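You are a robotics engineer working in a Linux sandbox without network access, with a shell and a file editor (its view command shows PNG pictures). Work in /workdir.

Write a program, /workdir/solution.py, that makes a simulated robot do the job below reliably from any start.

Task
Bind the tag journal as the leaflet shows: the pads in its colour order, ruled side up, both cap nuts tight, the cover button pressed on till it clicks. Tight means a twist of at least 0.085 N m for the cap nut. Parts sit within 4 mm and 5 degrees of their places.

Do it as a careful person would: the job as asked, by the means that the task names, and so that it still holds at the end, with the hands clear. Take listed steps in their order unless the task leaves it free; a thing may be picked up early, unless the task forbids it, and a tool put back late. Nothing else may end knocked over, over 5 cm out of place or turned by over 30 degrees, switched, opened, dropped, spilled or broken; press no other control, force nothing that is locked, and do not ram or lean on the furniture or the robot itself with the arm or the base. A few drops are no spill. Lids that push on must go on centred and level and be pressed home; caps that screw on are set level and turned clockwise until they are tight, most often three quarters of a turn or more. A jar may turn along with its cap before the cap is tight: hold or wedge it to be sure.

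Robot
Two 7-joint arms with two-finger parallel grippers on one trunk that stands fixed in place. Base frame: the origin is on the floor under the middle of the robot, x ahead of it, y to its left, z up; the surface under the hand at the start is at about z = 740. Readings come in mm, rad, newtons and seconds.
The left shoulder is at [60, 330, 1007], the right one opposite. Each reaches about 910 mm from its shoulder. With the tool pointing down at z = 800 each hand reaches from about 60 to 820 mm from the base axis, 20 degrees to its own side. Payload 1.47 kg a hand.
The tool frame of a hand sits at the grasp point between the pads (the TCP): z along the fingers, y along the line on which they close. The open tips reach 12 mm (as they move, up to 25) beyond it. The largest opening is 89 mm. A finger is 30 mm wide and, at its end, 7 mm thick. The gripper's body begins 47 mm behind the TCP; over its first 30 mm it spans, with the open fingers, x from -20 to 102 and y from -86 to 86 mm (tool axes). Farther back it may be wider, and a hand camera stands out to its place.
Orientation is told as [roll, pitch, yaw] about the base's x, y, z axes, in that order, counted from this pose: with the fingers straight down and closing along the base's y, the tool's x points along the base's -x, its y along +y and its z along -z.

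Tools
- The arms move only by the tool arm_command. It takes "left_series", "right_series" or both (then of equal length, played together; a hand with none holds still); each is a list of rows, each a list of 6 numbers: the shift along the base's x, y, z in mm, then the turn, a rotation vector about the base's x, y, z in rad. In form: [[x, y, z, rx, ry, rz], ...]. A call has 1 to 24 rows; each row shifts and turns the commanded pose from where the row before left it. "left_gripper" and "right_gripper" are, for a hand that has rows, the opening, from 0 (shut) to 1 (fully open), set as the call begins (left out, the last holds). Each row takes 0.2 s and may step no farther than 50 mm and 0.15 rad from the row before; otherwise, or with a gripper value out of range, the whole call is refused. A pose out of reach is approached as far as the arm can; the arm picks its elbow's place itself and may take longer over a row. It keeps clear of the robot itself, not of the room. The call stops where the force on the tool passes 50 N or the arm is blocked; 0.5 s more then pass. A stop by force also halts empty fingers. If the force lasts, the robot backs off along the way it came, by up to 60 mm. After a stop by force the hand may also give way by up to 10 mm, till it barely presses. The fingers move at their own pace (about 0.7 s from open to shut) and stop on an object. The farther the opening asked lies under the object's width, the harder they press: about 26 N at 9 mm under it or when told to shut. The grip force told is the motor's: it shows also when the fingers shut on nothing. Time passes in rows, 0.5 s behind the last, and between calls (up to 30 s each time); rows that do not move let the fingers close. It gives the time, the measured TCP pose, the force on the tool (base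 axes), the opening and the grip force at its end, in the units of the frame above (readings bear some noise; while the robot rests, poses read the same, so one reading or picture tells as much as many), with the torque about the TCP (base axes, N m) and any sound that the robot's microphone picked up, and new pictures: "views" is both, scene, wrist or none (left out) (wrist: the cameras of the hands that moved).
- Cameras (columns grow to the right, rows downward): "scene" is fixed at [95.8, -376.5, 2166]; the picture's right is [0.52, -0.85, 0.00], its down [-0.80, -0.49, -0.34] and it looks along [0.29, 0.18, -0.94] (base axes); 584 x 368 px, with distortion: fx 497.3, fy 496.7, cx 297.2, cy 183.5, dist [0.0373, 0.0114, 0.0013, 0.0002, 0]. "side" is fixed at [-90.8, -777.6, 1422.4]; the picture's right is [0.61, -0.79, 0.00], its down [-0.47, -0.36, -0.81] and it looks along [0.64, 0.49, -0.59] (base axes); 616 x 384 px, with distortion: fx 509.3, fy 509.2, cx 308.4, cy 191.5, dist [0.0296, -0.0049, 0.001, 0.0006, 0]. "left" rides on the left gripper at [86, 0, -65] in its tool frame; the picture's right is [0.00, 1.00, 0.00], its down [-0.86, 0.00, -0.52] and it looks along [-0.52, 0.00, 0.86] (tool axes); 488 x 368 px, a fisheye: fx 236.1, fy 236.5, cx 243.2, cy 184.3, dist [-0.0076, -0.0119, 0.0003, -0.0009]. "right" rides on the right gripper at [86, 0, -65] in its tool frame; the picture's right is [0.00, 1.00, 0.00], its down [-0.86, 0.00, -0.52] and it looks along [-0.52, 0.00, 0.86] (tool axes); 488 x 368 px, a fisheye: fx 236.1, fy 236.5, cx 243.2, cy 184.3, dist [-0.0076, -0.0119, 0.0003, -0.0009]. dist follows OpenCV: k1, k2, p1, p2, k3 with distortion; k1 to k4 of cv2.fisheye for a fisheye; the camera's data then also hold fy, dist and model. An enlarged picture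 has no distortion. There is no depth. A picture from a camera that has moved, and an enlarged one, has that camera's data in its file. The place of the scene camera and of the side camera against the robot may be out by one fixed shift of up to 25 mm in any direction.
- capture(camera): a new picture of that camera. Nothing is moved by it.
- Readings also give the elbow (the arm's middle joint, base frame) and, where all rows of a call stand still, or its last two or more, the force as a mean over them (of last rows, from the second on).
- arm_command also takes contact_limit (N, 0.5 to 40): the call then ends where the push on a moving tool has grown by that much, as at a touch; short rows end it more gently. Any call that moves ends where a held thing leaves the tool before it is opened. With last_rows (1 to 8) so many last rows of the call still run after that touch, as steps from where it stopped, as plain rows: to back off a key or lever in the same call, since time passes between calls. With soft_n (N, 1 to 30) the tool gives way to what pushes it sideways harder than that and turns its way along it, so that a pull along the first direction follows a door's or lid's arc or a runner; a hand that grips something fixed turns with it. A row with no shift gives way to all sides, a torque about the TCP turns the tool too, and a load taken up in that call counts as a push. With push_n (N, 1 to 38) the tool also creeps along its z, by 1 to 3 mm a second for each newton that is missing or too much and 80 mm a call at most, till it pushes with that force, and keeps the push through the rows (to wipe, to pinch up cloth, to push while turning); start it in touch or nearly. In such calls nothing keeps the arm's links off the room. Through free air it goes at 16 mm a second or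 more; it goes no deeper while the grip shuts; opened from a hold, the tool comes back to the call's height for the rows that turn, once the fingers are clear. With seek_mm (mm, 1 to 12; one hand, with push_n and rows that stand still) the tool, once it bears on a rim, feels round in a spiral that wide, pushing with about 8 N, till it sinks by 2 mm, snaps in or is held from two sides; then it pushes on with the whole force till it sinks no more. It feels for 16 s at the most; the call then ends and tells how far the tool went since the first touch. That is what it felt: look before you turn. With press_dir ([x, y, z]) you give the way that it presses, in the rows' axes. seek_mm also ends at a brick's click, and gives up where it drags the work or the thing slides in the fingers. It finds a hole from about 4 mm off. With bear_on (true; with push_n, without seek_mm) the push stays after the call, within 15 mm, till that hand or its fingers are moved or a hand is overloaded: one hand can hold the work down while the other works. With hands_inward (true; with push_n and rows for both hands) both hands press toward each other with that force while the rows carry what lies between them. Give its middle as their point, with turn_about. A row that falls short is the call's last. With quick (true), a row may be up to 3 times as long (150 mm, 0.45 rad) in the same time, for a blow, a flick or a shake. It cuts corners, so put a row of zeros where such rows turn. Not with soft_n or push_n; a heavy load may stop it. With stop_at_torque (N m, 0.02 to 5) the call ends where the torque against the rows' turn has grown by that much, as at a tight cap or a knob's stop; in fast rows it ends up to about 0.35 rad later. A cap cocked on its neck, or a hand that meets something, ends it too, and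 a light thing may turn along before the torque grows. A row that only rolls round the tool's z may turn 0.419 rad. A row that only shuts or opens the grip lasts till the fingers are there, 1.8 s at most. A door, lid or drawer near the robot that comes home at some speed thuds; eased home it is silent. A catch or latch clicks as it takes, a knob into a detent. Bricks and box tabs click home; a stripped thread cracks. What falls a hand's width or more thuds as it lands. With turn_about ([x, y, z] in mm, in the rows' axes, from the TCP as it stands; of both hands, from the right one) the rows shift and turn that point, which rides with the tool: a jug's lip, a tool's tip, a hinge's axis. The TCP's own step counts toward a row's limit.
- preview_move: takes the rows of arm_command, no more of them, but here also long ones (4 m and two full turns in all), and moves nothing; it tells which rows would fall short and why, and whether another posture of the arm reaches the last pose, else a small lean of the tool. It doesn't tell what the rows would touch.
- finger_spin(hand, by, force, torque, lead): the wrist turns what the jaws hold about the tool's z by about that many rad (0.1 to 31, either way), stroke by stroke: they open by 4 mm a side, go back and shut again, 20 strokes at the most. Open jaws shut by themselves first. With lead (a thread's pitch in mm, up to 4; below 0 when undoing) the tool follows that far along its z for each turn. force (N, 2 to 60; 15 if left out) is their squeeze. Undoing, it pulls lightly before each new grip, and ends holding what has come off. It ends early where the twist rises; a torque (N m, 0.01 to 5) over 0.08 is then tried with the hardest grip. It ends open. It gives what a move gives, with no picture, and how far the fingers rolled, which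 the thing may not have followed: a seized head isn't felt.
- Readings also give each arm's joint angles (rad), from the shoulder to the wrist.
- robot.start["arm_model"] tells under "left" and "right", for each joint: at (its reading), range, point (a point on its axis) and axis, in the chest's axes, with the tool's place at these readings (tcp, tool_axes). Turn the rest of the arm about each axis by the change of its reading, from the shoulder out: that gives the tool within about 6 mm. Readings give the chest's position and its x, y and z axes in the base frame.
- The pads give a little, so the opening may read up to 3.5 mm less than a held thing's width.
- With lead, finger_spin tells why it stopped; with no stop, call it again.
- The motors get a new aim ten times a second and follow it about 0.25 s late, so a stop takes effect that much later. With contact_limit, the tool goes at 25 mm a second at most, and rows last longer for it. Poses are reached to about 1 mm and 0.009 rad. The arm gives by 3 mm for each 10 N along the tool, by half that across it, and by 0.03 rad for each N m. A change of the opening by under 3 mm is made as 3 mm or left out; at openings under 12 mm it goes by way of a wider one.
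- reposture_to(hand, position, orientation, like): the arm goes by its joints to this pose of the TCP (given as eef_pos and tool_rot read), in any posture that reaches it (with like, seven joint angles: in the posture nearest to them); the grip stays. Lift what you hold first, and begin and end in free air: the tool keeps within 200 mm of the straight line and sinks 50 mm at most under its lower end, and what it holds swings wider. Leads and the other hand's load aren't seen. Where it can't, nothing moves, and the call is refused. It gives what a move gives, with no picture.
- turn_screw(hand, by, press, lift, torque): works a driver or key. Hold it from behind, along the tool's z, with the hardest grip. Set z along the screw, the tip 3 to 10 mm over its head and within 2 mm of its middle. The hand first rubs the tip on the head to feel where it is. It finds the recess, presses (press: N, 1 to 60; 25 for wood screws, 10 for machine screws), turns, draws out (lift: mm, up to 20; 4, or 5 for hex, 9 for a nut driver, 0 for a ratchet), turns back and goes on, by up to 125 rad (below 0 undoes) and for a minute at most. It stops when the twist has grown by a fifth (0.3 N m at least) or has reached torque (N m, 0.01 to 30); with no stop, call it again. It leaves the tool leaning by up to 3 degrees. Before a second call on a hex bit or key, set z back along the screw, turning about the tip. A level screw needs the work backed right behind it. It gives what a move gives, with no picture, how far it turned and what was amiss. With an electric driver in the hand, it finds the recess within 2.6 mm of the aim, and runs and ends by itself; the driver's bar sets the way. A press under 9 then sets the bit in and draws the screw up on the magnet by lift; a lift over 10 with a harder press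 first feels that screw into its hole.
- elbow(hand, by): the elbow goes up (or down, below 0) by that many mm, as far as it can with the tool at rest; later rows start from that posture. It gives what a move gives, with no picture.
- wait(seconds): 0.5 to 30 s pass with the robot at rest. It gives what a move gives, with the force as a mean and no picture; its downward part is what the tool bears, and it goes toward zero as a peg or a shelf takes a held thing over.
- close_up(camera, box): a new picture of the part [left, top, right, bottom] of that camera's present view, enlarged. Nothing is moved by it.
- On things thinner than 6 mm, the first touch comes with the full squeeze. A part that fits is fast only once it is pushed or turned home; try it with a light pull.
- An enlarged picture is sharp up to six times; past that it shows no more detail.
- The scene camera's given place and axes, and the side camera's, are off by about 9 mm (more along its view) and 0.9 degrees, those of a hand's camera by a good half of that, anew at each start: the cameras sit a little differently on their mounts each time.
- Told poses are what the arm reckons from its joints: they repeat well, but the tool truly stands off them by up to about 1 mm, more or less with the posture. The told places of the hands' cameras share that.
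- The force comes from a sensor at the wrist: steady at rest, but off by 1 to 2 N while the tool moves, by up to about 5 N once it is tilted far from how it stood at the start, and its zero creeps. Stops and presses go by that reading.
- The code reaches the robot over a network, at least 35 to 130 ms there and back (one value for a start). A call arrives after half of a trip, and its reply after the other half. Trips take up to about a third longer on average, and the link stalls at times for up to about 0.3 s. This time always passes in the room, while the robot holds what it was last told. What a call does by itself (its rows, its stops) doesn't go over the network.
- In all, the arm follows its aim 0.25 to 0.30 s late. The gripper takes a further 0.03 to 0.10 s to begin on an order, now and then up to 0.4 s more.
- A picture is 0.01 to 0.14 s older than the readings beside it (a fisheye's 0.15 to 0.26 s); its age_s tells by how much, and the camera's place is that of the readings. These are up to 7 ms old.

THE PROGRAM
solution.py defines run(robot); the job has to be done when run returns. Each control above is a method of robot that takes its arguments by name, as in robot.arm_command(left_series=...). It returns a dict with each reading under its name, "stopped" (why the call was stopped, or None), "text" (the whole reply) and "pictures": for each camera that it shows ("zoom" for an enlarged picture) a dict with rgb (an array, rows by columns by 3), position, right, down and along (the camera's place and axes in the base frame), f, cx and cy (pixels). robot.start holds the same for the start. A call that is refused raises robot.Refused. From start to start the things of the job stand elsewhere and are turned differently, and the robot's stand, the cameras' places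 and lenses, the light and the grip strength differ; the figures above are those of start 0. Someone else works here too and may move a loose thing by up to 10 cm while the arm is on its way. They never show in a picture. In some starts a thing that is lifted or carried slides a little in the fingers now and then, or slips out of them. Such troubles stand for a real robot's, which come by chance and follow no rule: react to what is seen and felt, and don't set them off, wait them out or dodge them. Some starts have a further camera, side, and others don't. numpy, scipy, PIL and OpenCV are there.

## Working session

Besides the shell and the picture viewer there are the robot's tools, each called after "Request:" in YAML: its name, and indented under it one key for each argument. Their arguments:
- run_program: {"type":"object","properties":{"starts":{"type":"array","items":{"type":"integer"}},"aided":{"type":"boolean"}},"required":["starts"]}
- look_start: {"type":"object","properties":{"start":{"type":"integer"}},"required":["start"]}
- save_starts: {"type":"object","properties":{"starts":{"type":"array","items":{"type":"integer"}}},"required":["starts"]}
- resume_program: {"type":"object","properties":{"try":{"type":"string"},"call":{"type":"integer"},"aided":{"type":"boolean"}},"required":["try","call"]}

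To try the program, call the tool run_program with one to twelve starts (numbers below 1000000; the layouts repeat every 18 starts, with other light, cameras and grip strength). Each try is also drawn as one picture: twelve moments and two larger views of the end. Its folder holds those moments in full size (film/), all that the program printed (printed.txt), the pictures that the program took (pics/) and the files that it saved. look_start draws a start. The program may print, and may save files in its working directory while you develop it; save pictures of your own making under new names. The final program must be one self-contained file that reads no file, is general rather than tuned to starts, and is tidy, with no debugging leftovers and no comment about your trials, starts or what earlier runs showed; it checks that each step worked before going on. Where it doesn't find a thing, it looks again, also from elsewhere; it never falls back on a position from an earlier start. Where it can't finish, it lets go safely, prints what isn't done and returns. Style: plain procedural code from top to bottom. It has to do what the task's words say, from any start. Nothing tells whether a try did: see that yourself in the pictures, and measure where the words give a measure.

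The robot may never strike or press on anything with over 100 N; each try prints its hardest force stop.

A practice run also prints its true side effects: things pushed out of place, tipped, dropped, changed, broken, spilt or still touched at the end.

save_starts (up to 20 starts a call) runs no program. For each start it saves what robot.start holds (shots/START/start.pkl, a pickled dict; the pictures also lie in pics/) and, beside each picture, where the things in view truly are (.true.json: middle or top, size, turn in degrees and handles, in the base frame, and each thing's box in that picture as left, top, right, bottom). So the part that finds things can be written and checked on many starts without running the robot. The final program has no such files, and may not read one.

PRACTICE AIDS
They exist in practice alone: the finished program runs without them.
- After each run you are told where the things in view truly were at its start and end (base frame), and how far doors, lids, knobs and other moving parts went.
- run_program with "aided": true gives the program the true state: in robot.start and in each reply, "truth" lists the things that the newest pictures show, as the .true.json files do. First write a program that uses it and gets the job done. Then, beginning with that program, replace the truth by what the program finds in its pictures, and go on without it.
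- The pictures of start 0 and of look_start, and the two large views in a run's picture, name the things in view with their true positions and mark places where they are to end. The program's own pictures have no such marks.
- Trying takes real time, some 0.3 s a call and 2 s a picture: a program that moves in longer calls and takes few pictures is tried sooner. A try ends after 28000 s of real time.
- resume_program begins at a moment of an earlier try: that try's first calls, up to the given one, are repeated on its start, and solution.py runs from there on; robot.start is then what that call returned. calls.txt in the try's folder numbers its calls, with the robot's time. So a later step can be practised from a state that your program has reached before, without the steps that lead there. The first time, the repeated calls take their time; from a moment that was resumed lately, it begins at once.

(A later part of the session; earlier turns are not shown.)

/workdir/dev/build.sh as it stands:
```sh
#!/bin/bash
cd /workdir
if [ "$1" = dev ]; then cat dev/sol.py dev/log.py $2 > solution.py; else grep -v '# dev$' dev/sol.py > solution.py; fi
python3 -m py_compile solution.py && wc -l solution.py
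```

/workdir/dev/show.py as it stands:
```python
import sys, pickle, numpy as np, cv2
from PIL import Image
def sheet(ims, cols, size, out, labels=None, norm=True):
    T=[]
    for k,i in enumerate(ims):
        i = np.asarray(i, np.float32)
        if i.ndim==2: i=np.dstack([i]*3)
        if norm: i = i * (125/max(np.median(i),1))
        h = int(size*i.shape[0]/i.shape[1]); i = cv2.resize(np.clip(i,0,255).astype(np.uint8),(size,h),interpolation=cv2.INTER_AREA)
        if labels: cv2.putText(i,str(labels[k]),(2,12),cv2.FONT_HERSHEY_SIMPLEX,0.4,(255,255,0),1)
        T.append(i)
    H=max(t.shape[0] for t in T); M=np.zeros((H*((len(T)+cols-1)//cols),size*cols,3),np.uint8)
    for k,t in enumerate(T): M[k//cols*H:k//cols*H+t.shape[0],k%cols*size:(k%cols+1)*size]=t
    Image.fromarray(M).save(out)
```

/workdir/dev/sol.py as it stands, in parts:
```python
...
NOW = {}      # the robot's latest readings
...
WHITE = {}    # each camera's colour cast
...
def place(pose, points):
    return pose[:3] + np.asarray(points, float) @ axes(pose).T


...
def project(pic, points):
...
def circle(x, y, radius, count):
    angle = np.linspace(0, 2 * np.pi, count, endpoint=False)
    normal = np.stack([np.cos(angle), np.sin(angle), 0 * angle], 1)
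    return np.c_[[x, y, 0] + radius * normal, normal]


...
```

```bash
    """Bring the held part to the target pose, most exactly at the given point of it."""
    goal = compose(target, inverse(held))
    for _ in range(5):
        go(robot, "right", goal)
        reached = compose(told("right"), held)
        if np.linalg.norm((place(reached, point) - place(target, point))[:2]) < 0.35 and abs(reached[3] - target[3]) < 0.012:
            break
    log("line up", place(reached, point) - place(target, point), reached[3:] - target[3:])  # dev


def lower(robot, held, point, level):
    """Lower the held part till it bears. Gives how far its point then is above the level."""
    def height():
        return place(compose(told("right"), held), point)[2] - level

    go(robot, "right", raised(AIM["right"], -height() - 3), still=0, touch=4)
    log("lower", height())  # dev
    return height()


# The steps of the leaflet

def thread_plate(robot, kind, colour, held):
    """Lower a pad, the cover or the strip over the posts, let go and check that it lies flat."""
    journal, thickness, holes = SCENE["journal"], SIZES[kind][2], [HOLES[kind], 0, 0]
    for _ in range(3):
        find_posts(robot)
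        target = compose(journal, np.r_[-HOLES[kind], 0, thickness, 0, 0, 0])
        hover = raised(target, POST_TOP + 5 - journal[2])
        travel(robot, "right", compose(raised(hover, 10), inverse(held)))
        held = in_hand(robot, kind, held)
        line_up(robot, held, hover, holes)
        if lower(robot, held, holes, target[2]) < POST_TOP - journal[2] - 4:
            break
    else:
        raise Setback("the holes do not go over the posts")
    let_go(robot, "right")
    LEADS[kind] = target
    go_above(robot, "right", target[:3], 190 if kind != "strip" else 150, 0)
    pic = picture(robot, "right", target[:3], 88 if kind != "strip" else 42)
    pose, agree, _ = fit([pic], outline(kind)[:-48], target, [2, 2, 4, 0.04, 0.04, 0.02], 4, thickness)
    log("seated", kind, pose - target, agree)  # dev
    if agree < 0.5 or np.linalg.norm(pose[:3] - target[:3]) > 3.5:
        raise Setback("it does not lie flat on the journal")
    journal[2] += thickness


def screw_nut(robot, side, held):
    """Set a cap nut on its post and turn it till it is tight."""
    post = find_pin(robot, "post", np.r_[place(SCENE["journal"], [0, side, 0])[:2], POST_TOP - 2], 5)
    hover = np.r_[post[:2], POST_TOP + 4 + 13, 0, 0, 0]
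    travel(robot, "right", compose(raised(hover, 10), inverse(held)))
    held = in_hand(robot, "nut", held)
    held[3:] = 0
    line_up(robot, held, hover, [0, 0, 0])
    lower(robot, held, [0, 0, -13], POST_TOP - 4)
    for _ in range(7):
        reply = note("right", robot.finger_spin(hand="right", by=12, force=15, torque=0.12, lead=0.8))
        log("spin", told("right"), reply["text"].split("\n")[-3:])  # dev
        HELD.clear()
        if reply["stopped"]:
            break
        go(robot, "right", np.r_[post[:2], AIM["right"][2:4], 0, 0])
    tight = "torque asked for" in (reply["stopped"] or "")
    seat = np.r_[post[:2], SCENE["journal"][2] + 13, 0, 0, 0]
    go_above(robot, "right", seat[:3], 130, 0)
    pose, agree, _ = fit([picture(robot, "right", seat[:3], 20)], outline("nut"), seat, [2, 2, 8, 0, 0, 0], 2)
    log("seated nut", pose - seat, agree)  # dev
    if not tight or agree < 0.6 or np.linalg.norm(pose[:3] - seat[:3]) > 2.5:
        raise Setback("the cap nut is not down and tight")


def press_button(robot, held):
    """Press the button on the cover's stud till it clicks."""
    stud = find_pin(robot, "stud", place(SCENE["journal"], [-97, 0, -2]), 8)
    hover = np.r_[stud[:2], stud[2] + 6 + 8.5, 0, 0, 0]
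    travel(robot, "right", compose(raised(hover, 10), inverse(held)))
    held = in_hand(robot, "button", held)
    held[3:] = 0
    line_up(robot, held, hover, [0, 0, 0])
    lower(robot, held, [0, 0, -8.5], stud[2] - 3)
    for force in (13, 20, 28):
        reply = note("right", robot.arm_command(right_series=[[0.0] * 6] * 8, push_n=force))
        log("push", force, told("right"), reply["text"].split("\n")[-2:])  # dev
        if "snap" in reply["text"]:
            let_go(robot, "right")
            return
    raise Setback("the button does not click")


def recover(robot, name):
    """After a setback, put down what is held and take the hands away."""
    for hand in SHOULDERS:
        if holds(hand):
            spot = put_aside(robot, hand, AIM[hand][4])
            LEADS.setdefault(name, []).insert(0, spot)
        HELD.pop(hand, None)
        park(robot, hand)


def fit_part(robot, part, side):
    """Fetch a part, by way of the table in front if the right hand cannot take it as it is, and put it on."""
    name, _, colour = part
    for _ in range(4):
        kind, pose, pic = locate(robot, part)
        cost, hand, grasp, pose, direct = min(grasps(kind, pose, pic), key=lambda option: option[0])
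        log("grasp", name, cost, hand, grasp, direct)  # dev
        if cost == np.inf:
            raise Setback(f"the {name} is out of reach")
        pick_up(robot, hand, kind, grasp)
        if direct:
            break
        held = compose(inverse(grasp), pose)
        upend = kind == "lying nut" and abs(wrap(held[3])) < 1
        LEADS[name][0] = put_aside(robot, hand, 1.25 if upend else -held[4] * np.cos(held[3]))
        park(robot, hand)
    else:
        raise Setback(f"the {name} could not be brought to hand")
    held = compose(inverse(told("right")), pose)
    held[1], held[3], held[5] = 0, 0, 0
    if kind == "nut":
        screw_nut(robot, side, held)
    elif kind == "button":
        press_button(robot, held)
    else:
        thread_plate(robot, kind, colour, held)
    del LEADS[name][0]


def persist(robot, name, step, *arguments):
    """Try a step till it works, getting the hands clear after each setback."""
    for attempt in range(5):
        try:
            if attempt:
                recover(robot, name)
            return step(robot, *arguments)
        except (Setback, robot.Refused) as setback:
            print(f"{name}: {setback}")
            log("SETBACK", name, setback)  # dev
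    raise Setback(name)


def run(robot):
    for hand in SHOULDERS:
        note(hand, robot.start)
        lens = prepared(robot.start["pictures"][hand])
        LENS[hand] = dict(lens, position=local(AIM[hand], lens["position"]), axes=axes(AIM[hand]).T @ lens["axes"],
                          error=np.zeros(6))
    todo = [("pads, cover, strip, cap nuts and button", None, None)]
    try:
        persist(robot, "start", recover, "start")
        pads = persist(robot, "looking round", get_ready)
        todo = pads + [("cover", "cover", RED), ("strip", "strip", BLACK), ("cap nut", "nut", BRASS),
                       ("cap nut", "nut", BRASS), ("button", "button", None)]
        while todo:
            persist(robot, todo[0][0], fit_part, todo[0], 18 if len(todo) % 2 else -18)
            del todo[0]
        print("The journal is bound.")
    except Setback:
        print("Not done:", ", ".join(name for name, _, _ in todo))
    try:
        recover(robot, "end")
    except (Setback, robot.Refused) as setback:
        print("The hands could not be taken clear:", setback)
E
dev/build.sh dev
```

```text
906 solution.py
```

Request:
run_program:
  starts: [3]

```text
start 3: the program crashed; ended at 329 s after 235 calls; force stops 0; side effects: none; picture: runs/017_start3/film.png
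truly, at the start (base frame, mm): paper pad middle [457.0, 99.0, 757.0], turned -73.0 degrees; paper pad middle [504.0, -418.0, 757.0], turned -83.0 degrees; paper pad middle [516.0, -67.0, 757.0], turned -71.0 degrees; paper pad middle [430.0, 182.0, 757.0], turned -73.0 degrees; paper pad middle [524.0, -593.0, 757.0], turned -83.0 degrees; paper pad middle [496.0, -330.0, 757.0], turned -82.0 degrees; paper pad middle [485.0, 15.0, 757.0], turned -73.0 degrees; cover board middle [513.0, -505.0, 758.0], turned -83.0 degrees; binding strip middle [665.0, 31.0, 756.0], turned -80.0 degrees; cap nut middle [717.0, -122.0, 747.0], turned 1.0 degrees; cap nut middle [701.0, -306.0, 747.0], turned 178.0 degrees; cover button middle [729.0, -261.0, 746.0], turned 125.0 degrees; back board middle [565.0, -200.0, 783.0], turned -90.0 degrees; paper rest middle [470.0, 56.0, 747.0], turned -72.0 degrees; paper rest middle [505.0, -462.0, 747.0], turned -83.0 degrees; fittings board middle [672.0, -4.0, 747.0], turned -80.0 degrees
truly, at the end (base frame, mm): paper pad middle [567.0, -199.0, 759.0], turned -90.0 degrees; paper pad middle [566.0, -200.0, 765.0], turned -90.0 degrees; paper pad middle [567.0, -200.0, 771.0], turned -90.0 degrees; paper pad middle [566.0, -200.0, 777.0], turned -90.0 degrees; paper pad middle [567.0, -199.0, 783.0], turned -90.0 degrees; paper pad middle [566.0, -199.0, 789.0], turned -90.0 degrees; paper pad middle [567.0, -200.0, 795.0], turned -90.0 degrees; cover board middle [565.0, -198.0, 802.0], turned -91.0 degrees; binding strip middle [665.0, 31.0, 756.0], turned -80.0 degrees; cap nut middle [717.0, -122.0, 747.0], turned 1.0 degrees; cap nut middle [701.0, -306.0, 747.0], turned 178.0 degrees; cover button middle [729.0, -261.0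, 746.0], turned 125.0 degrees; back board middle [566.0, -200.0, 783.0], turned -90.0 degrees; paper rest middle [470.0, 56.0, 747.0], turned -72.0 degrees; fittings board middle [672.0, -4.0, 747.0], turned -80.0 degrees; paper rest middle [505.0, -462.0, 747.0], turned -83.0 degrees
Traceback (most recent call last):
  File "solution.py", line 889, in run
    persist(robot, todo[0][0], fit_part, todo[0], 18 if len(todo) % 2 else -18)
    ~~~~~~~^^^^^^^^^^^^^^^^^^^^^^^^^^^^^^^^^^^^^^^^^^^^^^^^^^^^^^^^^^^^^^^^^^^^
  File "solution.py", line 869, in persist
    return step(robot, *arguments)
  File "solution.py", line 860, in fit_part
    del LEADS[name][0]
        ~~~~~~~~~~~^^^
ValueError: cannot delete array elements
```

```bash
cd /workdir; grep -v "^[0-9]*   go" runs/017_start3/log.txt | cut -c1-230 | sed -n '1,52p;112,200p'; ls -la runs/017_start3
```

```text
3   park left [ 379.9  540.8 1020.     0.    -0.    -0. ] [-0.53 -0.32 -0.04  2.21 -0.02  1.25 -0.57] None
6   park right [ 380.2 -539.8 1020.2    0.    -0.    -0. ] [-0.54 -0.32 -0.03  2.21 -0.01  1.25 -0.57] None
16   park left [ 380.   539.9 1019.7   -0.    -0.     0. ] [-0.56 -0.32 -0.01  2.22 -0.    1.25 -0.58] None
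31 leaflet [ 792.86 -231.03  740.     -0.03    0.      0.  ] 0.25
35 read 0.49 [ 0.2   0.13 -0.08 -0.17  0.16 -0.23  0.3  -0.17 -0.06 -0.42 -0.1   0.32  0.45  0.24 -0.75  0.01 -0.31  0.19  0.56 -0.   -0.74]
39   park right [ 379.3 -540.  1020.3    0.     0.     0. ] [-0.54 -0.33 -0.04  2.22 -0.01  1.25 -0.57] None
63 calibrate left 7 [429.4  182.01 759.8    0.29  -0.    -0.  ] 0.99 [ 1.15  0.85 -1.69 10.65 -5.04  6.13]
69   park left [ 379.5  540.1 1020.4    0.     0.     0. ] [-0.55 -0.33 -0.02  2.22 -0.01  1.25 -0.57] None
93 calibrate right 7 [515.83 -66.91 759.14   0.34  -0.    -0.  ] 0.99 [  1.24   8.26   3.7   -0.25 -11.2    0.74]
93 leaflet [ 785.43 -228.34  740.     -0.03    0.      0.  ] 0.25
93 warmth [ 566.72 -196.39  756.      0.05    0.      0.  ] 0.58
93 warmth [ 511.27 -505.28  756.      0.1     0.      0.  ] 0.01
93 warmth [ 615.49 -196.7   756.      0.05    0.      0.  ] 0.57
98 pin post [ 627.11 -217.4   813.  ] 0.92 1.0
100 pin post [ 627.1  -217.37  813.  ] 0.93 1.0
102 pin post [ 626.97 -181.41  813.  ] 0.88 1.0
104 pin post [ 627.15 -181.42  813.  ] 0.93 1.0
104 journal [ 627.13 -199.4   756.     -0.      0.      0.  ] 35.96
107 inspect pad 1 [455.    99.95 756.  ] [array([459.  ,  99.95, 756.  ,   0.31,   0.  ,   0.  ])]
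107 measure pad [456.98  99.22 759.25   0.3   -0.     0.  ] 1.0
107 grasp pad 1 0.05 right [460.35 100.25 775.42   0.3   -0.     0.  ] True
112 pick pad right [460.35 100.25 775.42   0.3   -0.     0.  ] -0.12 56.1
116 pin post [ 627.03 -217.22  813.  ] 0.89 1.0
118 pin post [ 627.  -181.4  813. ] 0.89 1.0
118 journal [ 627.01 -199.31  756.      0.      0.      0.  ] 35.83
120 in hand pad [ -3.47  -0.53 -16.54   0.01   0.01   0.  ] [-0.22 -0.53 -0.39  0.01  0.01  0.  ] 0.78
122 line up [ 0.3  -0.03  0.29] [ 0. -0. -0.]
126 lower -0.31
132 seated pad [ 0.7   0.07 -0.76 -0.   -0.    0.01] 0.9
135 inspect pad 2 [ 504.32 -417.52  756.  ] [array([ 504.32, -417.52,  756.  ,    0.1 ,    0.  ,    0.  ])]
135 measure pad [ 504.01 -417.34  758.64    0.12   -0.      0.  ] 0.95
135 grasp pad 2 0.03 right [ 507.56 -416.98  774.8     0.12   -0.      0.  ] True
141 pick pad right [ 507.56 -416.98  774.8     0.12   -0.      0.  ] 0.6 56.1
144 pin post [ 627.17 -217.67  813.  ] 0.94 1.0
146 pin post [ 627.37 -181.43  813.  ] 0.92 1.0
146 journal [ 627.27 -199.55  762.     -0.01    0.      0.  ] 36.24
148 in hand pad [ -3.53  -0.23 -16.79   0.     0.01  -0.01] [-0.12 -0.23  0.09  0.    0.01 -0.01] 0.92
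152 line up [-0.33  0.06 -0.15] [-0.   -0.01  0.  ]
155 lower -1.17
161 seated pad [-0.04 -0.1  -1.04  0.    0.   -0.  ] 0.94
164 inspect pad 3 [516.58 -68.54 756.  ] [array([516.58, -64.54, 756.  ,   0.31,   0.  ,   0.  ])]
164 measure pad [515.9  -66.78 759.3    0.34  -0.     0.  ] 1.0
164 grasp pad 3 0.02 right [519.24 -65.67 775.47   0.34  -0.     0.  ] True
169 pick pad right [519.24 -65.67 775.47   0.34  -0.     0.  ] 0.43 56.1
172 pin post [ 627.44 -217.6   813.  ] 0.89 1.0
174 pin post [ 627.32 -181.44  813.  ] 0.91 1.0
174 journal [ 627.38 -199.52  768.      0.      0.      0.  ] 36.16
176 in hand pad [ -4.11  -0.28 -17.58   0.     0.02   0.  ] [-0.37 -0.28 -0.86  0.    0.01  0.  ] 0.76
180 line up [-0.33  0.09 -0.13] [ 0. -0.  0.]
182 lower -1.16
189 seated pad [ 0.23  0.41 -0.93  0.    0.   -0.  ] 0.97
193 inspect pad 4 [431.   183.95 756.  ] [array([431.  , 183.95, 756.  ,   0.31,   0.  ,   0.  ])]
total 87848
drwxr-xr-x  4 agent agent     4096 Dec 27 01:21 .
drwxr-xr-x 41 agent agent     4096 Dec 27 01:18 ..
-rw-r--r--  1 agent agent     5230 Jan  1  1970 calls.txt
drwxr-xr-x  2 agent agent     4096 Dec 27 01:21 film
-rw-r--r--  1 agent agent  1485705 Jan  1  1970 film.png
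-rw-r--r--  1 agent agent 88357497 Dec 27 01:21 kept.pkl
-rw-r--r--  1 agent agent    28863 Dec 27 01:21 log.txt
drwxr-xr-x  2 agent agent     4096 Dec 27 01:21 pics
-rw-r--r--  1 agent agent      660 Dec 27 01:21 printed.txt
-rw-r--r--  1 agent agent    42105 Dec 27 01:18 solution.py
```

```bash
cd /workdir; df -h . | tail -1; rm runs/017_start3/kept.pkl; sed -i '/    LEADS\[kind\] = target/d' dev/sol.py
cat > dev/log.py <<'E'

LOG = open("log.txt", "w")
np.set_printoptions(suppress=True, linewidth=220, precision=2)
def log(*a):
    print(f"{NOW['time_s']:.0f}", *[round(float(x), 2) if isinstance(x, (float, np.floating)) else x for x in a], file=LOG, flush=True)
def keep(tag, pic, **kw):
    import pickle
    white = WHITE[pic["hand"]]
    png = cv2.imencode(".png", np.round(pic["rgb"] * white).astype(np.uint8))[1]
    pickle.dump(dict(tag=tag, t=NOW["time_s"], pic=dict(pic, rgb=png, white=white), **kw), open("kept.pkl", "ab"))
E
cat > dev/kept.py <<'E'
import pickle,glob,cv2,numpy as np,sys,re
sys.path.insert(0,'/workdir/dev')
import sol
from sol import *
from show import sheet
sol.log=lambda *a:None; sol.keep=lambda *a,**k:None
np.set_printoptions(suppress=True, linewidth=220, precision=2)
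def load(run,f=None):
    fp=open(f'/workdir/runs/{run}/kept.pkl' if '/' not in run else run,'rb'); out=[]
    while True:
        try: d=pickle.load(fp)
        except Exception: return out
        if f is None or f(d):
            d['pic']['rgb']=(cv2.imdecode(d['pic']['rgb'],1)/d['pic']['white']).astype(np.float32); out.append(d)
def draw(p,line=None,pose=None,ag=None):
    im=np.clip(p['rgb']*110/max(np.median(p['rgb']),35),0,255).astype(np.uint8).copy()
    if line is not None:
        for k,(u,v) in enumerate(project(p,place(pose,line[:,:3]))):
            if abs(u)+abs(v)<5000: cv2.circle(im,(int(round(u*8)),int(round(v*8))),8,(0,255,0) if ag is None or ag[k] else (255,0,0),-1,cv2.LINE_AA,3)
    return im
def show(D,cols=5,size=380,out='/workdir/tmp/m.png'):
    sheet([draw(d['pic'],d.get('line'),d.get('end'),d.get('agree')) for d in D],cols,size,out,[f"{d['tag']} {d['t']:.0f} "+(f"{d['agree'].mean():.2f}" if 'agree' in d else '') for d in D],norm=False)
if __name__=='__main__':
    a,b=float(sys.argv[2]),float(sys.argv[3]); show(load(sys.argv[1],lambda d:a<=d['t']<=b and (len(sys.argv)<5 or eval(sys.argv[4]))))
E
dev/build.sh dev
```

```text
/dev/vda        252G  2.4G   79G   3% /
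906 solution.py
```

Request:
run_program:
  starts: [3,12,14,7]

```text
start 3: the program ran to its end; ended at 805 s after 432 calls; force stops 1, the hardest at 50 N; side effects: journal nut on the floor; picture: runs/018_start3/film.png
truly, at the start (base frame, mm): paper pad middle [457.0, 99.0, 757.0], turned -73.0 degrees; paper pad middle [504.0, -418.0, 757.0], turned -83.0 degrees; paper pad middle [516.0, -67.0, 757.0], turned -71.0 degrees; paper pad middle [430.0, 182.0, 757.0], turned -73.0 degrees; paper pad middle [524.0, -593.0, 757.0], turned -83.0 degrees; paper pad middle [496.0, -330.0, 757.0], turned -82.0 degrees; paper pad middle [485.0, 15.0, 757.0], turned -73.0 degrees; cover board middle [513.0, -505.0, 758.0], turned -83.0 degrees; binding strip middle [665.0, 31.0, 756.0], turned -80.0 degrees; cap nut middle [717.0, -122.0, 747.0], turned 1.0 degrees; cap nut middle [701.0, -306.0, 747.0], turned 178.0 degrees; cover button middle [729.0, -261.0, 746.0], turned 125.0 degrees; back board middle [565.0, -200.0, 783.0], turned -90.0 degrees; paper rest middle [470.0, 56.0, 747.0], turned -72.0 degrees; paper rest middle [505.0, -462.0, 747.0], turned -83.0 degrees; fittings board middle [672.0, -4.0, 747.0], turned -80.0 degrees
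truly, at the end (base frame, mm): paper pad middle [566.0, -199.0, 759.0], turned -90.0 degrees; paper pad middle [567.0, -199.0, 765.0], turned -91.0 degrees; paper pad middle [566.0, -199.0, 771.0], turned -91.0 degrees; paper pad middle [566.0, -200.0, 777.0], turned -91.0 degrees; paper pad middle [567.0, -200.0, 783.0], turned -90.0 degrees; paper pad middle [566.0, -200.0, 789.0], turned -91.0 degrees; paper pad middle [566.0, -200.0, 795.0], turned -90.0 degrees; cover board middle [566.0, -200.0, 802.0], turned -90.0 degrees; binding strip middle [628.0, -200.0, 804.0], turned -90.0 degrees; cap nut middle [591.0, 635.0, 7.0], turned -109.0 degrees; cap nut middle [628.0, -182.0, 814.0], turned 171.0 degrees; cover button middle [729.0, -261.0, 746.0], turned 125.0 degrees; paper rest middle [505.0, -462.0, 747.0], turned -83.0 degrees; fittings board middle [697.0, -500.0, 743.0], turned -90.0 degrees
cap nut: the cap nut is not down and tight
cap nut: the cap nut is not down and tight
cap nut: the cap nut is not found
cap nut: the fingers met something on their way down
cap nut: stopped in row 10 (right hand): the force on the tool passed its limit at 50 N (the readings are from after the stop); the commanded pose is now the measured one
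Not done: cap nut, cap nut, button

start 12: the program ran to its end; ended at 442 s after 294 calls; force stops 0; side effects: journal nut is still touched; picture: runs/018_start12/film.png
truly, at the start (base frame, mm): paper pad middle [496.0, 114.0, 757.0], turned -102.0 degrees; paper pad middle [478.0, -438.0, 757.0], turned -75.0 degrees; paper pad middle [467.0, -60.0, 757.0], turned -100.0 degrees; paper pad middle [512.0, 200.0, 757.0], turned -102.0 degrees; paper pad middle [525.0, -608.0, 757.0], turned -75.0 degrees; paper pad middle [457.0, -353.0, 757.0], turned -74.0 degrees; paper pad middle [479.0, 27.0, 757.0], turned -102.0 degrees; cover board middle [501.0, -523.0, 758.0], turned -75.0 degrees; binding strip middle [641.0, 20.0, 756.0], turned -81.0 degrees; cap nut middle [615.0, -42.0, 747.0], turned 95.0 degrees; cap nut middle [750.0, -361.0, 747.0], turned -62.0 degrees; cover button middle [686.0, -288.0, 746.0], turned -71.0 degrees; back board middle [565.0, -200.0, 783.0], turned -90.0 degrees; paper rest middle [486.0, 71.0, 747.0], turned -101.0 degrees; fittings board middle [647.0, -15.0, 747.0], turned -81.0 degrees; paper rest middle [487.0, -481.0, 747.0], turned -75.0 degrees
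truly, at the end (base frame, mm): paper pad middle [566.0, -202.0, 759.0], turned -89.0 degrees; paper pad middle [566.0, -201.0, 765.0], turned -90.0 degrees; paper pad middle [566.0, -200.0, 771.0], turned -90.0 degrees; paper pad middle [567.0, -201.0, 777.0], turned -90.0 degrees; paper pad middle [567.0, -201.0, 783.0], turned -90.0 degrees; paper pad middle [566.0, -200.0, 789.0], turned -90.0 degrees; paper pad middle [567.0, -201.0, 795.0], turned -90.0 degrees; cover board middle [566.0, -201.0, 802.0], turned -90.0 degrees; binding strip middle [628.0, -200.0, 804.0], turned -90.0 degrees; cap nut middle [396.0, -200.0, 860.0], turned -93.0 degrees; cap nut middle [750.0, -361.0, 747.0], turned -62.0 degrees; cover button middle [686.0, -288.0, 746.0], turned -71.0 degrees; back board middle [566.0, -200.0, 783.0], turned -90.0 degrees; paper rest middle [487.0, -481.0, 747.0], turned -75.0 degrees; paper rest middle [486.0, 71.0, 747.0], turned -101.0 degrees; fittings board middle [648.0, -15.0, 747.0], turned -81.0 degrees
cap nut: the fingers met something on their way down
cap nut: the fingers met something on their way down
cap nut: a pose is out of reach
cap nut: a pose is out of reach
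cap nut: a pose is out of reach
Not done: cap nut, cap nut, button
The hands could not be taken clear: a pose is out of reach

start 14: the program ran to its end; ended at 736 s after 448 calls; force stops 0; side effects: none; picture: runs/018_start14/film.png
truly, at the start (base frame, mm): paper pad middle [618.0, 144.0, 757.0], turned -91.0 degrees; paper pad middle [647.0, -423.0, 757.0], turned -80.0 degrees; paper pad middle [621.0, -32.0, 757.0], turned -89.0 degrees; paper pad middle [619.0, 232.0, 757.0], turned -91.0 degrees; paper pad middle [676.0, -596.0, 757.0], turned -80.0 degrees; paper pad middle [634.0, -335.0, 757.0], turned -79.0 degrees; paper pad middle [618.0, 56.0, 757.0], turned -91.0 degrees; cover board middle [661.0, -509.0, 758.0], turned -80.0 degrees; binding strip middle [862.0, 112.0, 756.0], turned -90.0 degrees; cap nut middle [706.0, -123.0, 747.0], turned 155.0 degrees; cap nut middle [534.0, -225.0, 747.0], turned 41.0 degrees; cover button middle [764.0, -297.0, 746.0], turned 168.0 degrees; paper rest middle [617.0, 100.0, 747.0], turned -90.0 degrees; back board middle [665.0, -200.0, 783.0], turned -90.0 degrees
truly, at the end (base frame, mm): paper pad middle [666.0, -199.0, 759.0], turned -91.0 degrees; paper pad middle [667.0, -200.0, 765.0], turned -91.0 degrees; paper pad middle [666.0, -199.0, 771.0], turned -91.0 degrees; paper pad middle [666.0, -199.0, 777.0], turned -91.0 degrees; paper pad middle [667.0, -198.0, 783.0], turned -91.0 degrees; paper pad middle [666.0, -198.0, 789.0], turned -91.0 degrees; paper pad middle [667.0, -199.0, 795.0], turned -91.0 degrees; cover board middle [665.0, -199.0, 802.0], turned -91.0 degrees; binding strip middle [716.0, -193.0, 814.0], turned -90.0 degrees; cap nut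 middle [706.0, -123.0, 747.0], turned 155.0 degrees; cap nut middle [534.0, -225.0, 747.0], turned 41.0 degrees; cover button middle [764.0, -297.0, 746.0], turned 168.0 degrees; paper rest middle [651.0, -467.0, 747.0], turned -80.0 degrees
pad 2: stopped in row 5 (right hand): the held thing left the tool; the commanded pose is now the measured one
pad 3: stopped in row 12 (right hand): the held thing left the tool; the commanded pose is now the measured one
pad 4: stopped in row 10 (left hand): the held thing left the tool; the commanded pose is now the measured one
pad 4: stopped in row 8 (right hand): the held thing left the tool; the commanded pose is now the measured one
pad 4: the fingers did not close on the part
strip: stopped in row 8 (right hand): the held thing left the tool; the commanded pose is now the measured one
strip: the strip is not found
strip: the strip is not found
strip: the strip is not found
strip: the strip is not found
Not done: strip, cap nut, cap nut, button

start 7: the program ran to its end; ended at 403 s after 271 calls; force stops 0; side effects: journal nut is still touched; picture: runs/018_start7/film.png
truly, at the start (base frame, mm): paper pad middle [493.0, 117.0, 757.0], turned -101.0 degrees; paper pad middle [492.0, -409.0, 757.0], turned -112.0 degrees; paper pad middle [467.0, -58.0, 757.0], turned -98.0 degrees; paper pad middle [507.0, 203.0, 757.0], turned -101.0 degrees; paper pad middle [425.0, -572.0, 757.0], turned -112.0 degrees; paper pad middle [528.0, -329.0, 757.0], turned -111.0 degrees; paper pad middle [478.0, 30.0, 757.0], turned -101.0 degrees; cover board middle [458.0, -491.0, 758.0], turned -112.0 degrees; binding strip middle [635.0, 40.0, 756.0], turned -61.0 degrees; cap nut middle [687.0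, -197.0, 747.0], turned -116.0 degrees; cap nut middle [702.0, -99.0, 747.0], turned -156.0 degrees; cover button middle [668.0, -622.0, 750.0], turned -80.0 degrees; paper rest middle [484.0, 74.0, 747.0], turned -100.0 degrees; back board middle [565.0, -200.0, 783.0], turned -90.0 degrees; paper rest middle [472.0, -449.0, 747.0], turned -112.0 degrees
truly, at the end (base frame, mm): paper pad middle [566.0, -199.0, 759.0], turned -90.0 degrees; paper pad middle [566.0, -199.0, 765.0], turned -90.0 degrees; paper pad middle [566.0, -198.0, 771.0], turned -90.0 degrees; paper pad middle [567.0, -199.0, 777.0], turned -90.0 degrees; paper pad middle [567.0, -198.0, 783.0], turned -90.0 degrees; paper pad middle [567.0, -199.0, 789.0], turned -90.0 degrees; paper pad middle [567.0, -198.0, 795.0], turned -90.0 degrees; cover board middle [566.0, -199.0, 802.0], turned -90.0 degrees; binding strip middle [628.0, -199.0, 804.0], turned -91.0 degrees; cap nut middle [687.0, -197.0, 747.0], turned -116.0 degrees; cap nut middle [292.0, -228.0, 818.0], turned -125.0 degrees; cover button middle [668.0, -622.0, 750.0], turned -80.0 degrees; back board middle [566.0, -199.0, 783.0], turned -90.0 degrees; paper rest middle [472.0, -449.0, 747.0], turned -112.0 degrees; paper rest middle [484.0, 74.0, 747.0], turned -100.0 degrees; fittings board middle [678.0, -541.0, 743.0], turned -79.0 degrees
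cap nut: the fingers did not close on the part
cap nut: a pose is out of reach
cap nut: a pose is out of reach
cap nut: a pose is out of reach
cap nut: a pose is out of reach
Not done: cap nut, cap nut, button
The hands could not be taken clear: a pose is out of reach
```

```bash
cd /workdir; ls runs | tail -6
awk '/inspect strip/{f=1} f' runs/018_start3/log.txt | grep -v "^[0-9]*   go" | cut -c1-250 | head -120
```

```text
016_start2
017_start3
018_start12
018_start14
018_start3
018_start7
348 inspect strip [665.02  30.53 756.  ] [array([665.59,  29.38, 756.  ,   0.16,   0.  ,   0.  ])]
348 measure strip [664.57  30.13 760.11   0.18   0.     0.01] 0.95
348 grasp strip 0.04 right [660.67  29.24 777.31   0.18   0.     0.01] True
351   park left [ 379.8  540.2 1020.    -0.     0.     0. ] [-0.54 -0.33 -0.04  2.22 -0.01  1.24 -0.57] None
360 pick strip right [660.67  29.24 777.31   0.18   0.     0.01] 0.29 57.9
363 pin post [ 627.42 -216.35  813.  ] 0.91 1.0
365 pin post [ 627.46 -180.78  813.  ] 0.91 1.0
365 journal [ 627.44 -198.57  802.     -0.      0.      0.  ] 35.57
367 in hand strip [  4.54  -0.38 -19.4   -0.01   0.02  -0.01] [ 0.31 -0.38 -1.93 -0.01  0.01 -0.01] 0.99
368 line up [-0.01  0.2  -0.08] [ 0. -0. -0.]
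370 lower -0.97
375 seated strip [ 0.56  0.17 -1.72  0.01  0.    0.  ] 1.0
379 inspect cap nut [ 701.35 -304.09  748.  ] [array([ 701.35, -305.09,  748.  ,    0.  ,    0.  ,    0.  ]), array([ 642.35, -180.09,  748.  ,    0.  ,    0.  ,    0.  ])]
379 measure nut [ 701.04 -305.44  751.82    0.      0.      0.  ] 1.0
379 grasp cap nut 0.0 right [ 701.04 -305.44  768.09    0.     -0.      0.  ] True
385 pick nut right [ 701.04 -305.44  768.09    0.     -0.      0.  ] -0.29 14.1
388 pin post [ 627.35 -180.69  813.  ] 0.95 1.0
390 in hand nut [ -0.47  -0.28 -15.98   0.     0.01   0.  ] [-0.41 -0.28  0.1   0.    0.01  0.  ] 0.93
394 line up [ 0.17  0.27 -0.17] [ 0.   -0.01 -0.  ]
395 lower -0.67
434 spin [ 627.   -180.7   837.3    -2.58   -0.     -0.01] ['chest axes: [[1.0, 0.0, 0.0], [0.0, 1.0, 0.0], [0.0, 0.0, 1.0]]', 'fingers rolled: 12.008', 'strokes: 5']
482 spin [ 627.   -182.2   835.2    -2.01    0.     -0.01] ['chest axes: [[1.0, 0.0, 0.0], [0.0, 1.0, 0.0], [0.0, 0.0, 1.0]]', 'fingers rolled: 12.008', 'strokes: 5']
531 spin [ 626.6  -181.2   833.1    -1.45    0.01   -0.01] ['chest axes: [[1.0, 0.0, 0.0], [0.0, 1.0, 0.0], [0.0, 0.0, 1.0]]', 'fingers rolled: 12.008', 'strokes: 5']
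549 spin [ 627.2  -181.5   832.8    -2.53   -0.     -0.  ] ['fingers rolled: 1.536', 'strokes: 3', 'stopped: the twist at the wrist rose to the torque asked for']
556 seated nut [-0.32 -0.44  4.13  0.    0.    0.  ] 0.55
556 SETBACK cap nut the cap nut is not down and tight
559   park right [ 379.7 -540.2 1019.9    0.    -0.    -0. ] [-0.53 -0.33 -0.04  2.22 -0.02  1.25 -0.57] None
563 inspect cap nut [ 701.04 -305.44  748.  ] [array([ 643.04, -182.44,  748.  ,    0.  ,    0.  ,    0.  ]), array([ 623.04, -233.44,  748.  ,    0.  ,    0.  ,    0.  ])]
566 inspect cap nut [ 643.04 -182.44  748.  ] [array([ 713.04, -123.44,  748.  ,    0.  ,    0.  ,    0.  ]), array([ 618.04, -238.44,  748.  ,    0.  ,    0.  ,    0.  ])]
569 inspect cap nut [ 713.04 -123.44  748.  ] [array([ 717.04, -121.44,  748.  ,    0.  ,    0.  ,    0.  ]), array([ 612.04, -166.44,  748.  ,    0.  ,    0.  ,    0.  ])]
569 measure nut [ 716.78 -121.96  751.47    0.      0.      0.  ] 1.0
569 grasp cap nut 0.02 right [ 716.78 -121.96  767.74    0.52   -0.      0.  ] True
575 pick nut right [ 716.78 -121.96  767.74    0.52   -0.      0.  ] 0.36 14.1
578 pin post [ 623.55 -177.35  813.  ] 0.43 0.67
580 pin post [ 624.18 -177.39  813.  ] 0.44 0.6
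582 in hand nut [ -0.88  -0.63 -16.28   0.     0.01   0.  ] [-0.4  -0.63  0.35  0.    0.01  0.  ] 0.92
587 line up [ 0.54 -0.24  0.42] [-0. -0.  0.]
588 lower 8.32
608 spin [ 625.1  -176.1   846.5     0.17    0.     -0.01] ['fingers rolled: 2.967', 'strokes: 2', 'stopped: the grip shut on nothing']
610 seated nut [ 0.09 -1.21 19.19  0.    0.    0.  ] 0.5
610 SETBACK cap nut the cap nut is not down and tight
614   park right [ 379.8  -540.6  1020.4    -0.01    0.     -0.  ] [-0.53 -0.33 -0.04  2.22 -0.01  1.24 -0.56] None
618 inspect cap nut [ 716.78 -121.96  748.  ] [array([ 611.78, -166.96,  748.  ,    0.  ,    0.  ,    0.  ])]
623 inspect cap nut [ 611.78 -166.96  748.  ] [array([ 633.78, -245.96,  748.  ,    0.  ,    0.  ,    0.  ]), array([ 509.78, -164.96,  748.  ,    0.  ,    0.  ,    0.  ])]
630 inspect cap nut [ 633.78 -245.96  748.  ] [array([ 621.78, -200.96,  748.  ,    0.  ,    0.  ,    0.  ]), array([ 614.78, -233.96,  748.  ,    0.  ,    0.  ,    0.  ])]
634 inspect cap nut [ 715.35 -122.09  748.  ] [array([ 612.35, -167.09,  748.  ,    0.  ,    0.  ,    0.  ])]
638 inspect cap nut [ 612.35 -167.09  748.  ] [array([ 634.35, -246.09,  748.  ,    0.  ,    0.  ,    0.  ]), array([ 509.35, -165.09,  748.  ,    0.  ,    0.  ,    0.  ])]
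645 inspect cap nut [ 634.35 -246.09  748.  ] [array([ 621.35, -201.09,  748.  ,    0.  ,    0.  ,    0.  ]), array([ 615.35, -234.09,  748.  ,    0.  ,    0.  ,    0.  ])]
649 inspect cap nut [545.59  31.75 748.  ] []
653 inspect cap nut [ 513.35 -236.09  748.  ] []
656   park right [ 379.9  -540.1  1020.     -0.      0.01    0.  ] [-0.53 -0.33 -0.05  2.22 -0.01  1.24 -0.57] None
666   park left [ 378.7   540.2  1019.5     0.      0.01    0.  ] [-0.56 -0.33 -0.02  2.22 -0.    1.24 -0.58] None
685 inspect cap nut [ 633.56 -177.28  748.  ] [array([ 622.56, -241.28,  748.  ,    0.  ,    0.  ,    0.  ]), array([ 614.56, -161.28,  748.  ,    0.  ,    0.  ,    0.  ])]
689 inspect cap nut [ 622.56 -241.28  748.  ] [array([ 628.56, -203.28,  748.  ,    0.  ,    0.  ,    0.  ]), array([ 650.56, -185.28,  748.  ,    0.  ,    0.  ,    0.  ])]
692 inspect cap nut [ 628.56 -203.28  748.  ] [array([ 625.56, -226.28,  748.  ,    0.  ,    0.  ,    0.  ]), array([ 628.56, -167.28,  748.  ,    0.  ,    0.  ,    0.  ])]
696 inspect cap nut [ 602.73 -178.58  748.  ] [array([ 641.73, -240.58,  748.  ,    0.  ,    0.  ,    0.  ]), array([ 617.73, -161.58,  748.  ,    0.  ,    0.  ,    0.  ])]
700 inspect cap nut [ 641.73 -240.58  748.  ] [array([ 508.73, -235.58,  748.  ,    0.  ,    0.  ,    0.  ]), array([ 614.73, -233.58,  748.  ,    0.  ,    0.  ,    0.  ])]
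704 inspect cap nut [ 508.73 -235.58  748.  ] [array([ 493.73, -235.58,  748.  ,    0.  ,    0.  ,    0.  ])]
709 inspect cap nut [ 615.73 -239.58  748.  ] [array([ 632.73, -205.58,  748.  ,    0.  ,    0.  ,    0.  ]), array([ 508.73, -235.58,  748.  ,    0.  ,    0.  ,    0.  ])]
711 inspect cap nut [ 632.73 -205.58  748.  ] [array([ 622.73, -224.58,  748.  ,    0.  ,    0.  ,    0.  ]), array([ 626.73, -164.58,  748.  ,    0.  ,    0.  ,    0.  ])]
714 inspect cap nut [ 622.73 -224.58  748.  ] [array([ 631.73, -148.58,  748.  ,    0.  ,    0.  ,    0.  ]), array([ 627.73, -213.58,  748.  ,    0.  ,    0.  ,    0.  ])]
718 inspect cap nut [ 512.56 -238.28  748.  ] []
718 SETBACK cap nut the cap nut is not found
721   park right [ 380.1 -540.7 1019.7    0.     0.     0. ] [-0.53 -0.32 -0.04  2.21 -0.01  1.25 -0.57] None
732   park left [ 379.8  540.3 1020.4    0.     0.    -0. ] [-0.56 -0.32 -0.02  2.22 -0.    1.25 -0.58] None
750 inspect cap nut [ 632.97 -177.67  748.  ] [array([ 623.97, -241.67,  748.  ,    0.  ,    0.  ,    0.  ]), array([ 614.97, -161.67,  748.  ,    0.  ,    0.  ,    0.  ])]
754 inspect cap nut [ 623.97 -241.67  748.  ] [array([ 627.97, -203.67,  748.  ,    0.  ,    0.  ,    0.  ]), array([ 615.97, -233.67,  748.  ,    0.  ,    0.  ,    0.  ])]
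757 inspect cap nut [ 627.97 -203.67  748.  ] [array([ 624.97, -225.67,  748.  ,    0.  ,    0.  ,    0.  ]), array([ 649.97, -239.67,  748.  ,    0.  ,    0.  ,    0.  ])]
761 inspect cap nut [ 602.92 -178.71  748.  ] [array([ 639.92, -240.71,  748.  ,    0.  ,    0.  ,    0.  ]), array([ 615.92, -161.71,  748.  ,    0.  ,    0.  ,    0.  ])]
766 inspect cap nut [ 639.92 -240.71  748.  ] [array([ 507.92, -235.71,  748.  ,    0.  ,    0.  ,    0.  ]), array([ 614.92, -233.71,  748.  ,    0.  ,    0.  ,    0.  ])]
770 inspect cap nut [ 507.92 -235.71  748.  ] []
772 inspect cap nut [ 512.97 -238.67  748.  ] [array([ 493.97, -236.67,  748.  ,    0.  ,    0.  ,    0.  ])]
775 inspect cap nut [ 493.97 -236.67  748.  ] [array([ 481.97, -210.67,  748.  ,    0.  ,    0.  ,    0.  ]), array([ 495.97, -234.67,  748.  ,    0.  ,    0.  ,    0.  ])]
777 inspect cap nut [ 481.97 -210.67  748.  ] [array([ 483.97, -212.67,  748.  ,    0.  ,    0.  ,    0.  ]), array([ 483.97, -184.67,  748.  ,    0.  ,    0.  ,    0.  ])]
777 measure nut [ 485.09 -213.    763.97    0.      0.      0.  ] 0.38
777 lying [ 485.79 -213.71  742.33   -1.57    0.      0.  ] [0.77 0.73 0.47 0.8  0.42 0.42 0.74 0.74 0.35 0.74 0.43 0.8 ]
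777 grasp cap nut 9.04 left [ 485.82 -223.71  761.59   -1.57   -0.      0.  ] False
782   park right [ 380.5 -539.4 1020.     0.    -0.     0. ] [-0.53 -0.32 -0.04  2.21 -0.01  1.25 -0.57] None
788 SETBACK cap nut the fingers met something on their way down
793   park left [ 379.8  540.3 1019.7   -0.    -0.    -0. ] [-0.54 -0.32 -0.04  2.21 -0.01  1.25 -0.57] None
797 inspect cap nut [ 485.79 -213.71  748.  ] [array([ 482.79, -212.71,  748.  ,    0.  ,    0.  ,    0.  ]), array([ 482.79, -183.71,  748.  ,    0.  ,    0.  ,    0.  ])]
797 measure nut [ 483.45 -213.49  762.88    0.      0.      0.  ] 0.48
797 lying [ 484.84 -213.42  741.11    0.01    0.      0.  ] [0.55 0.7  0.74 0.58 0.49 0.53 0.76 0.66 0.38 0.66 0.59 0.53]
797 grasp cap nut 9.93 right [ 494.84 -213.31  760.37    0.01   -0.      0.  ] False
801 SETBACK cap nut stopped in row 10 (right hand): the force on the tool passed its limit at 50 N (the readings are from after the stop); the commanded pose is now the measured one
805   park right [ 381.1 -539.3 1020.     0.    -0.    -0. ] [-0.53 -0.32 -0.04  2.21 -0.01  1.25 -0.57] None
```

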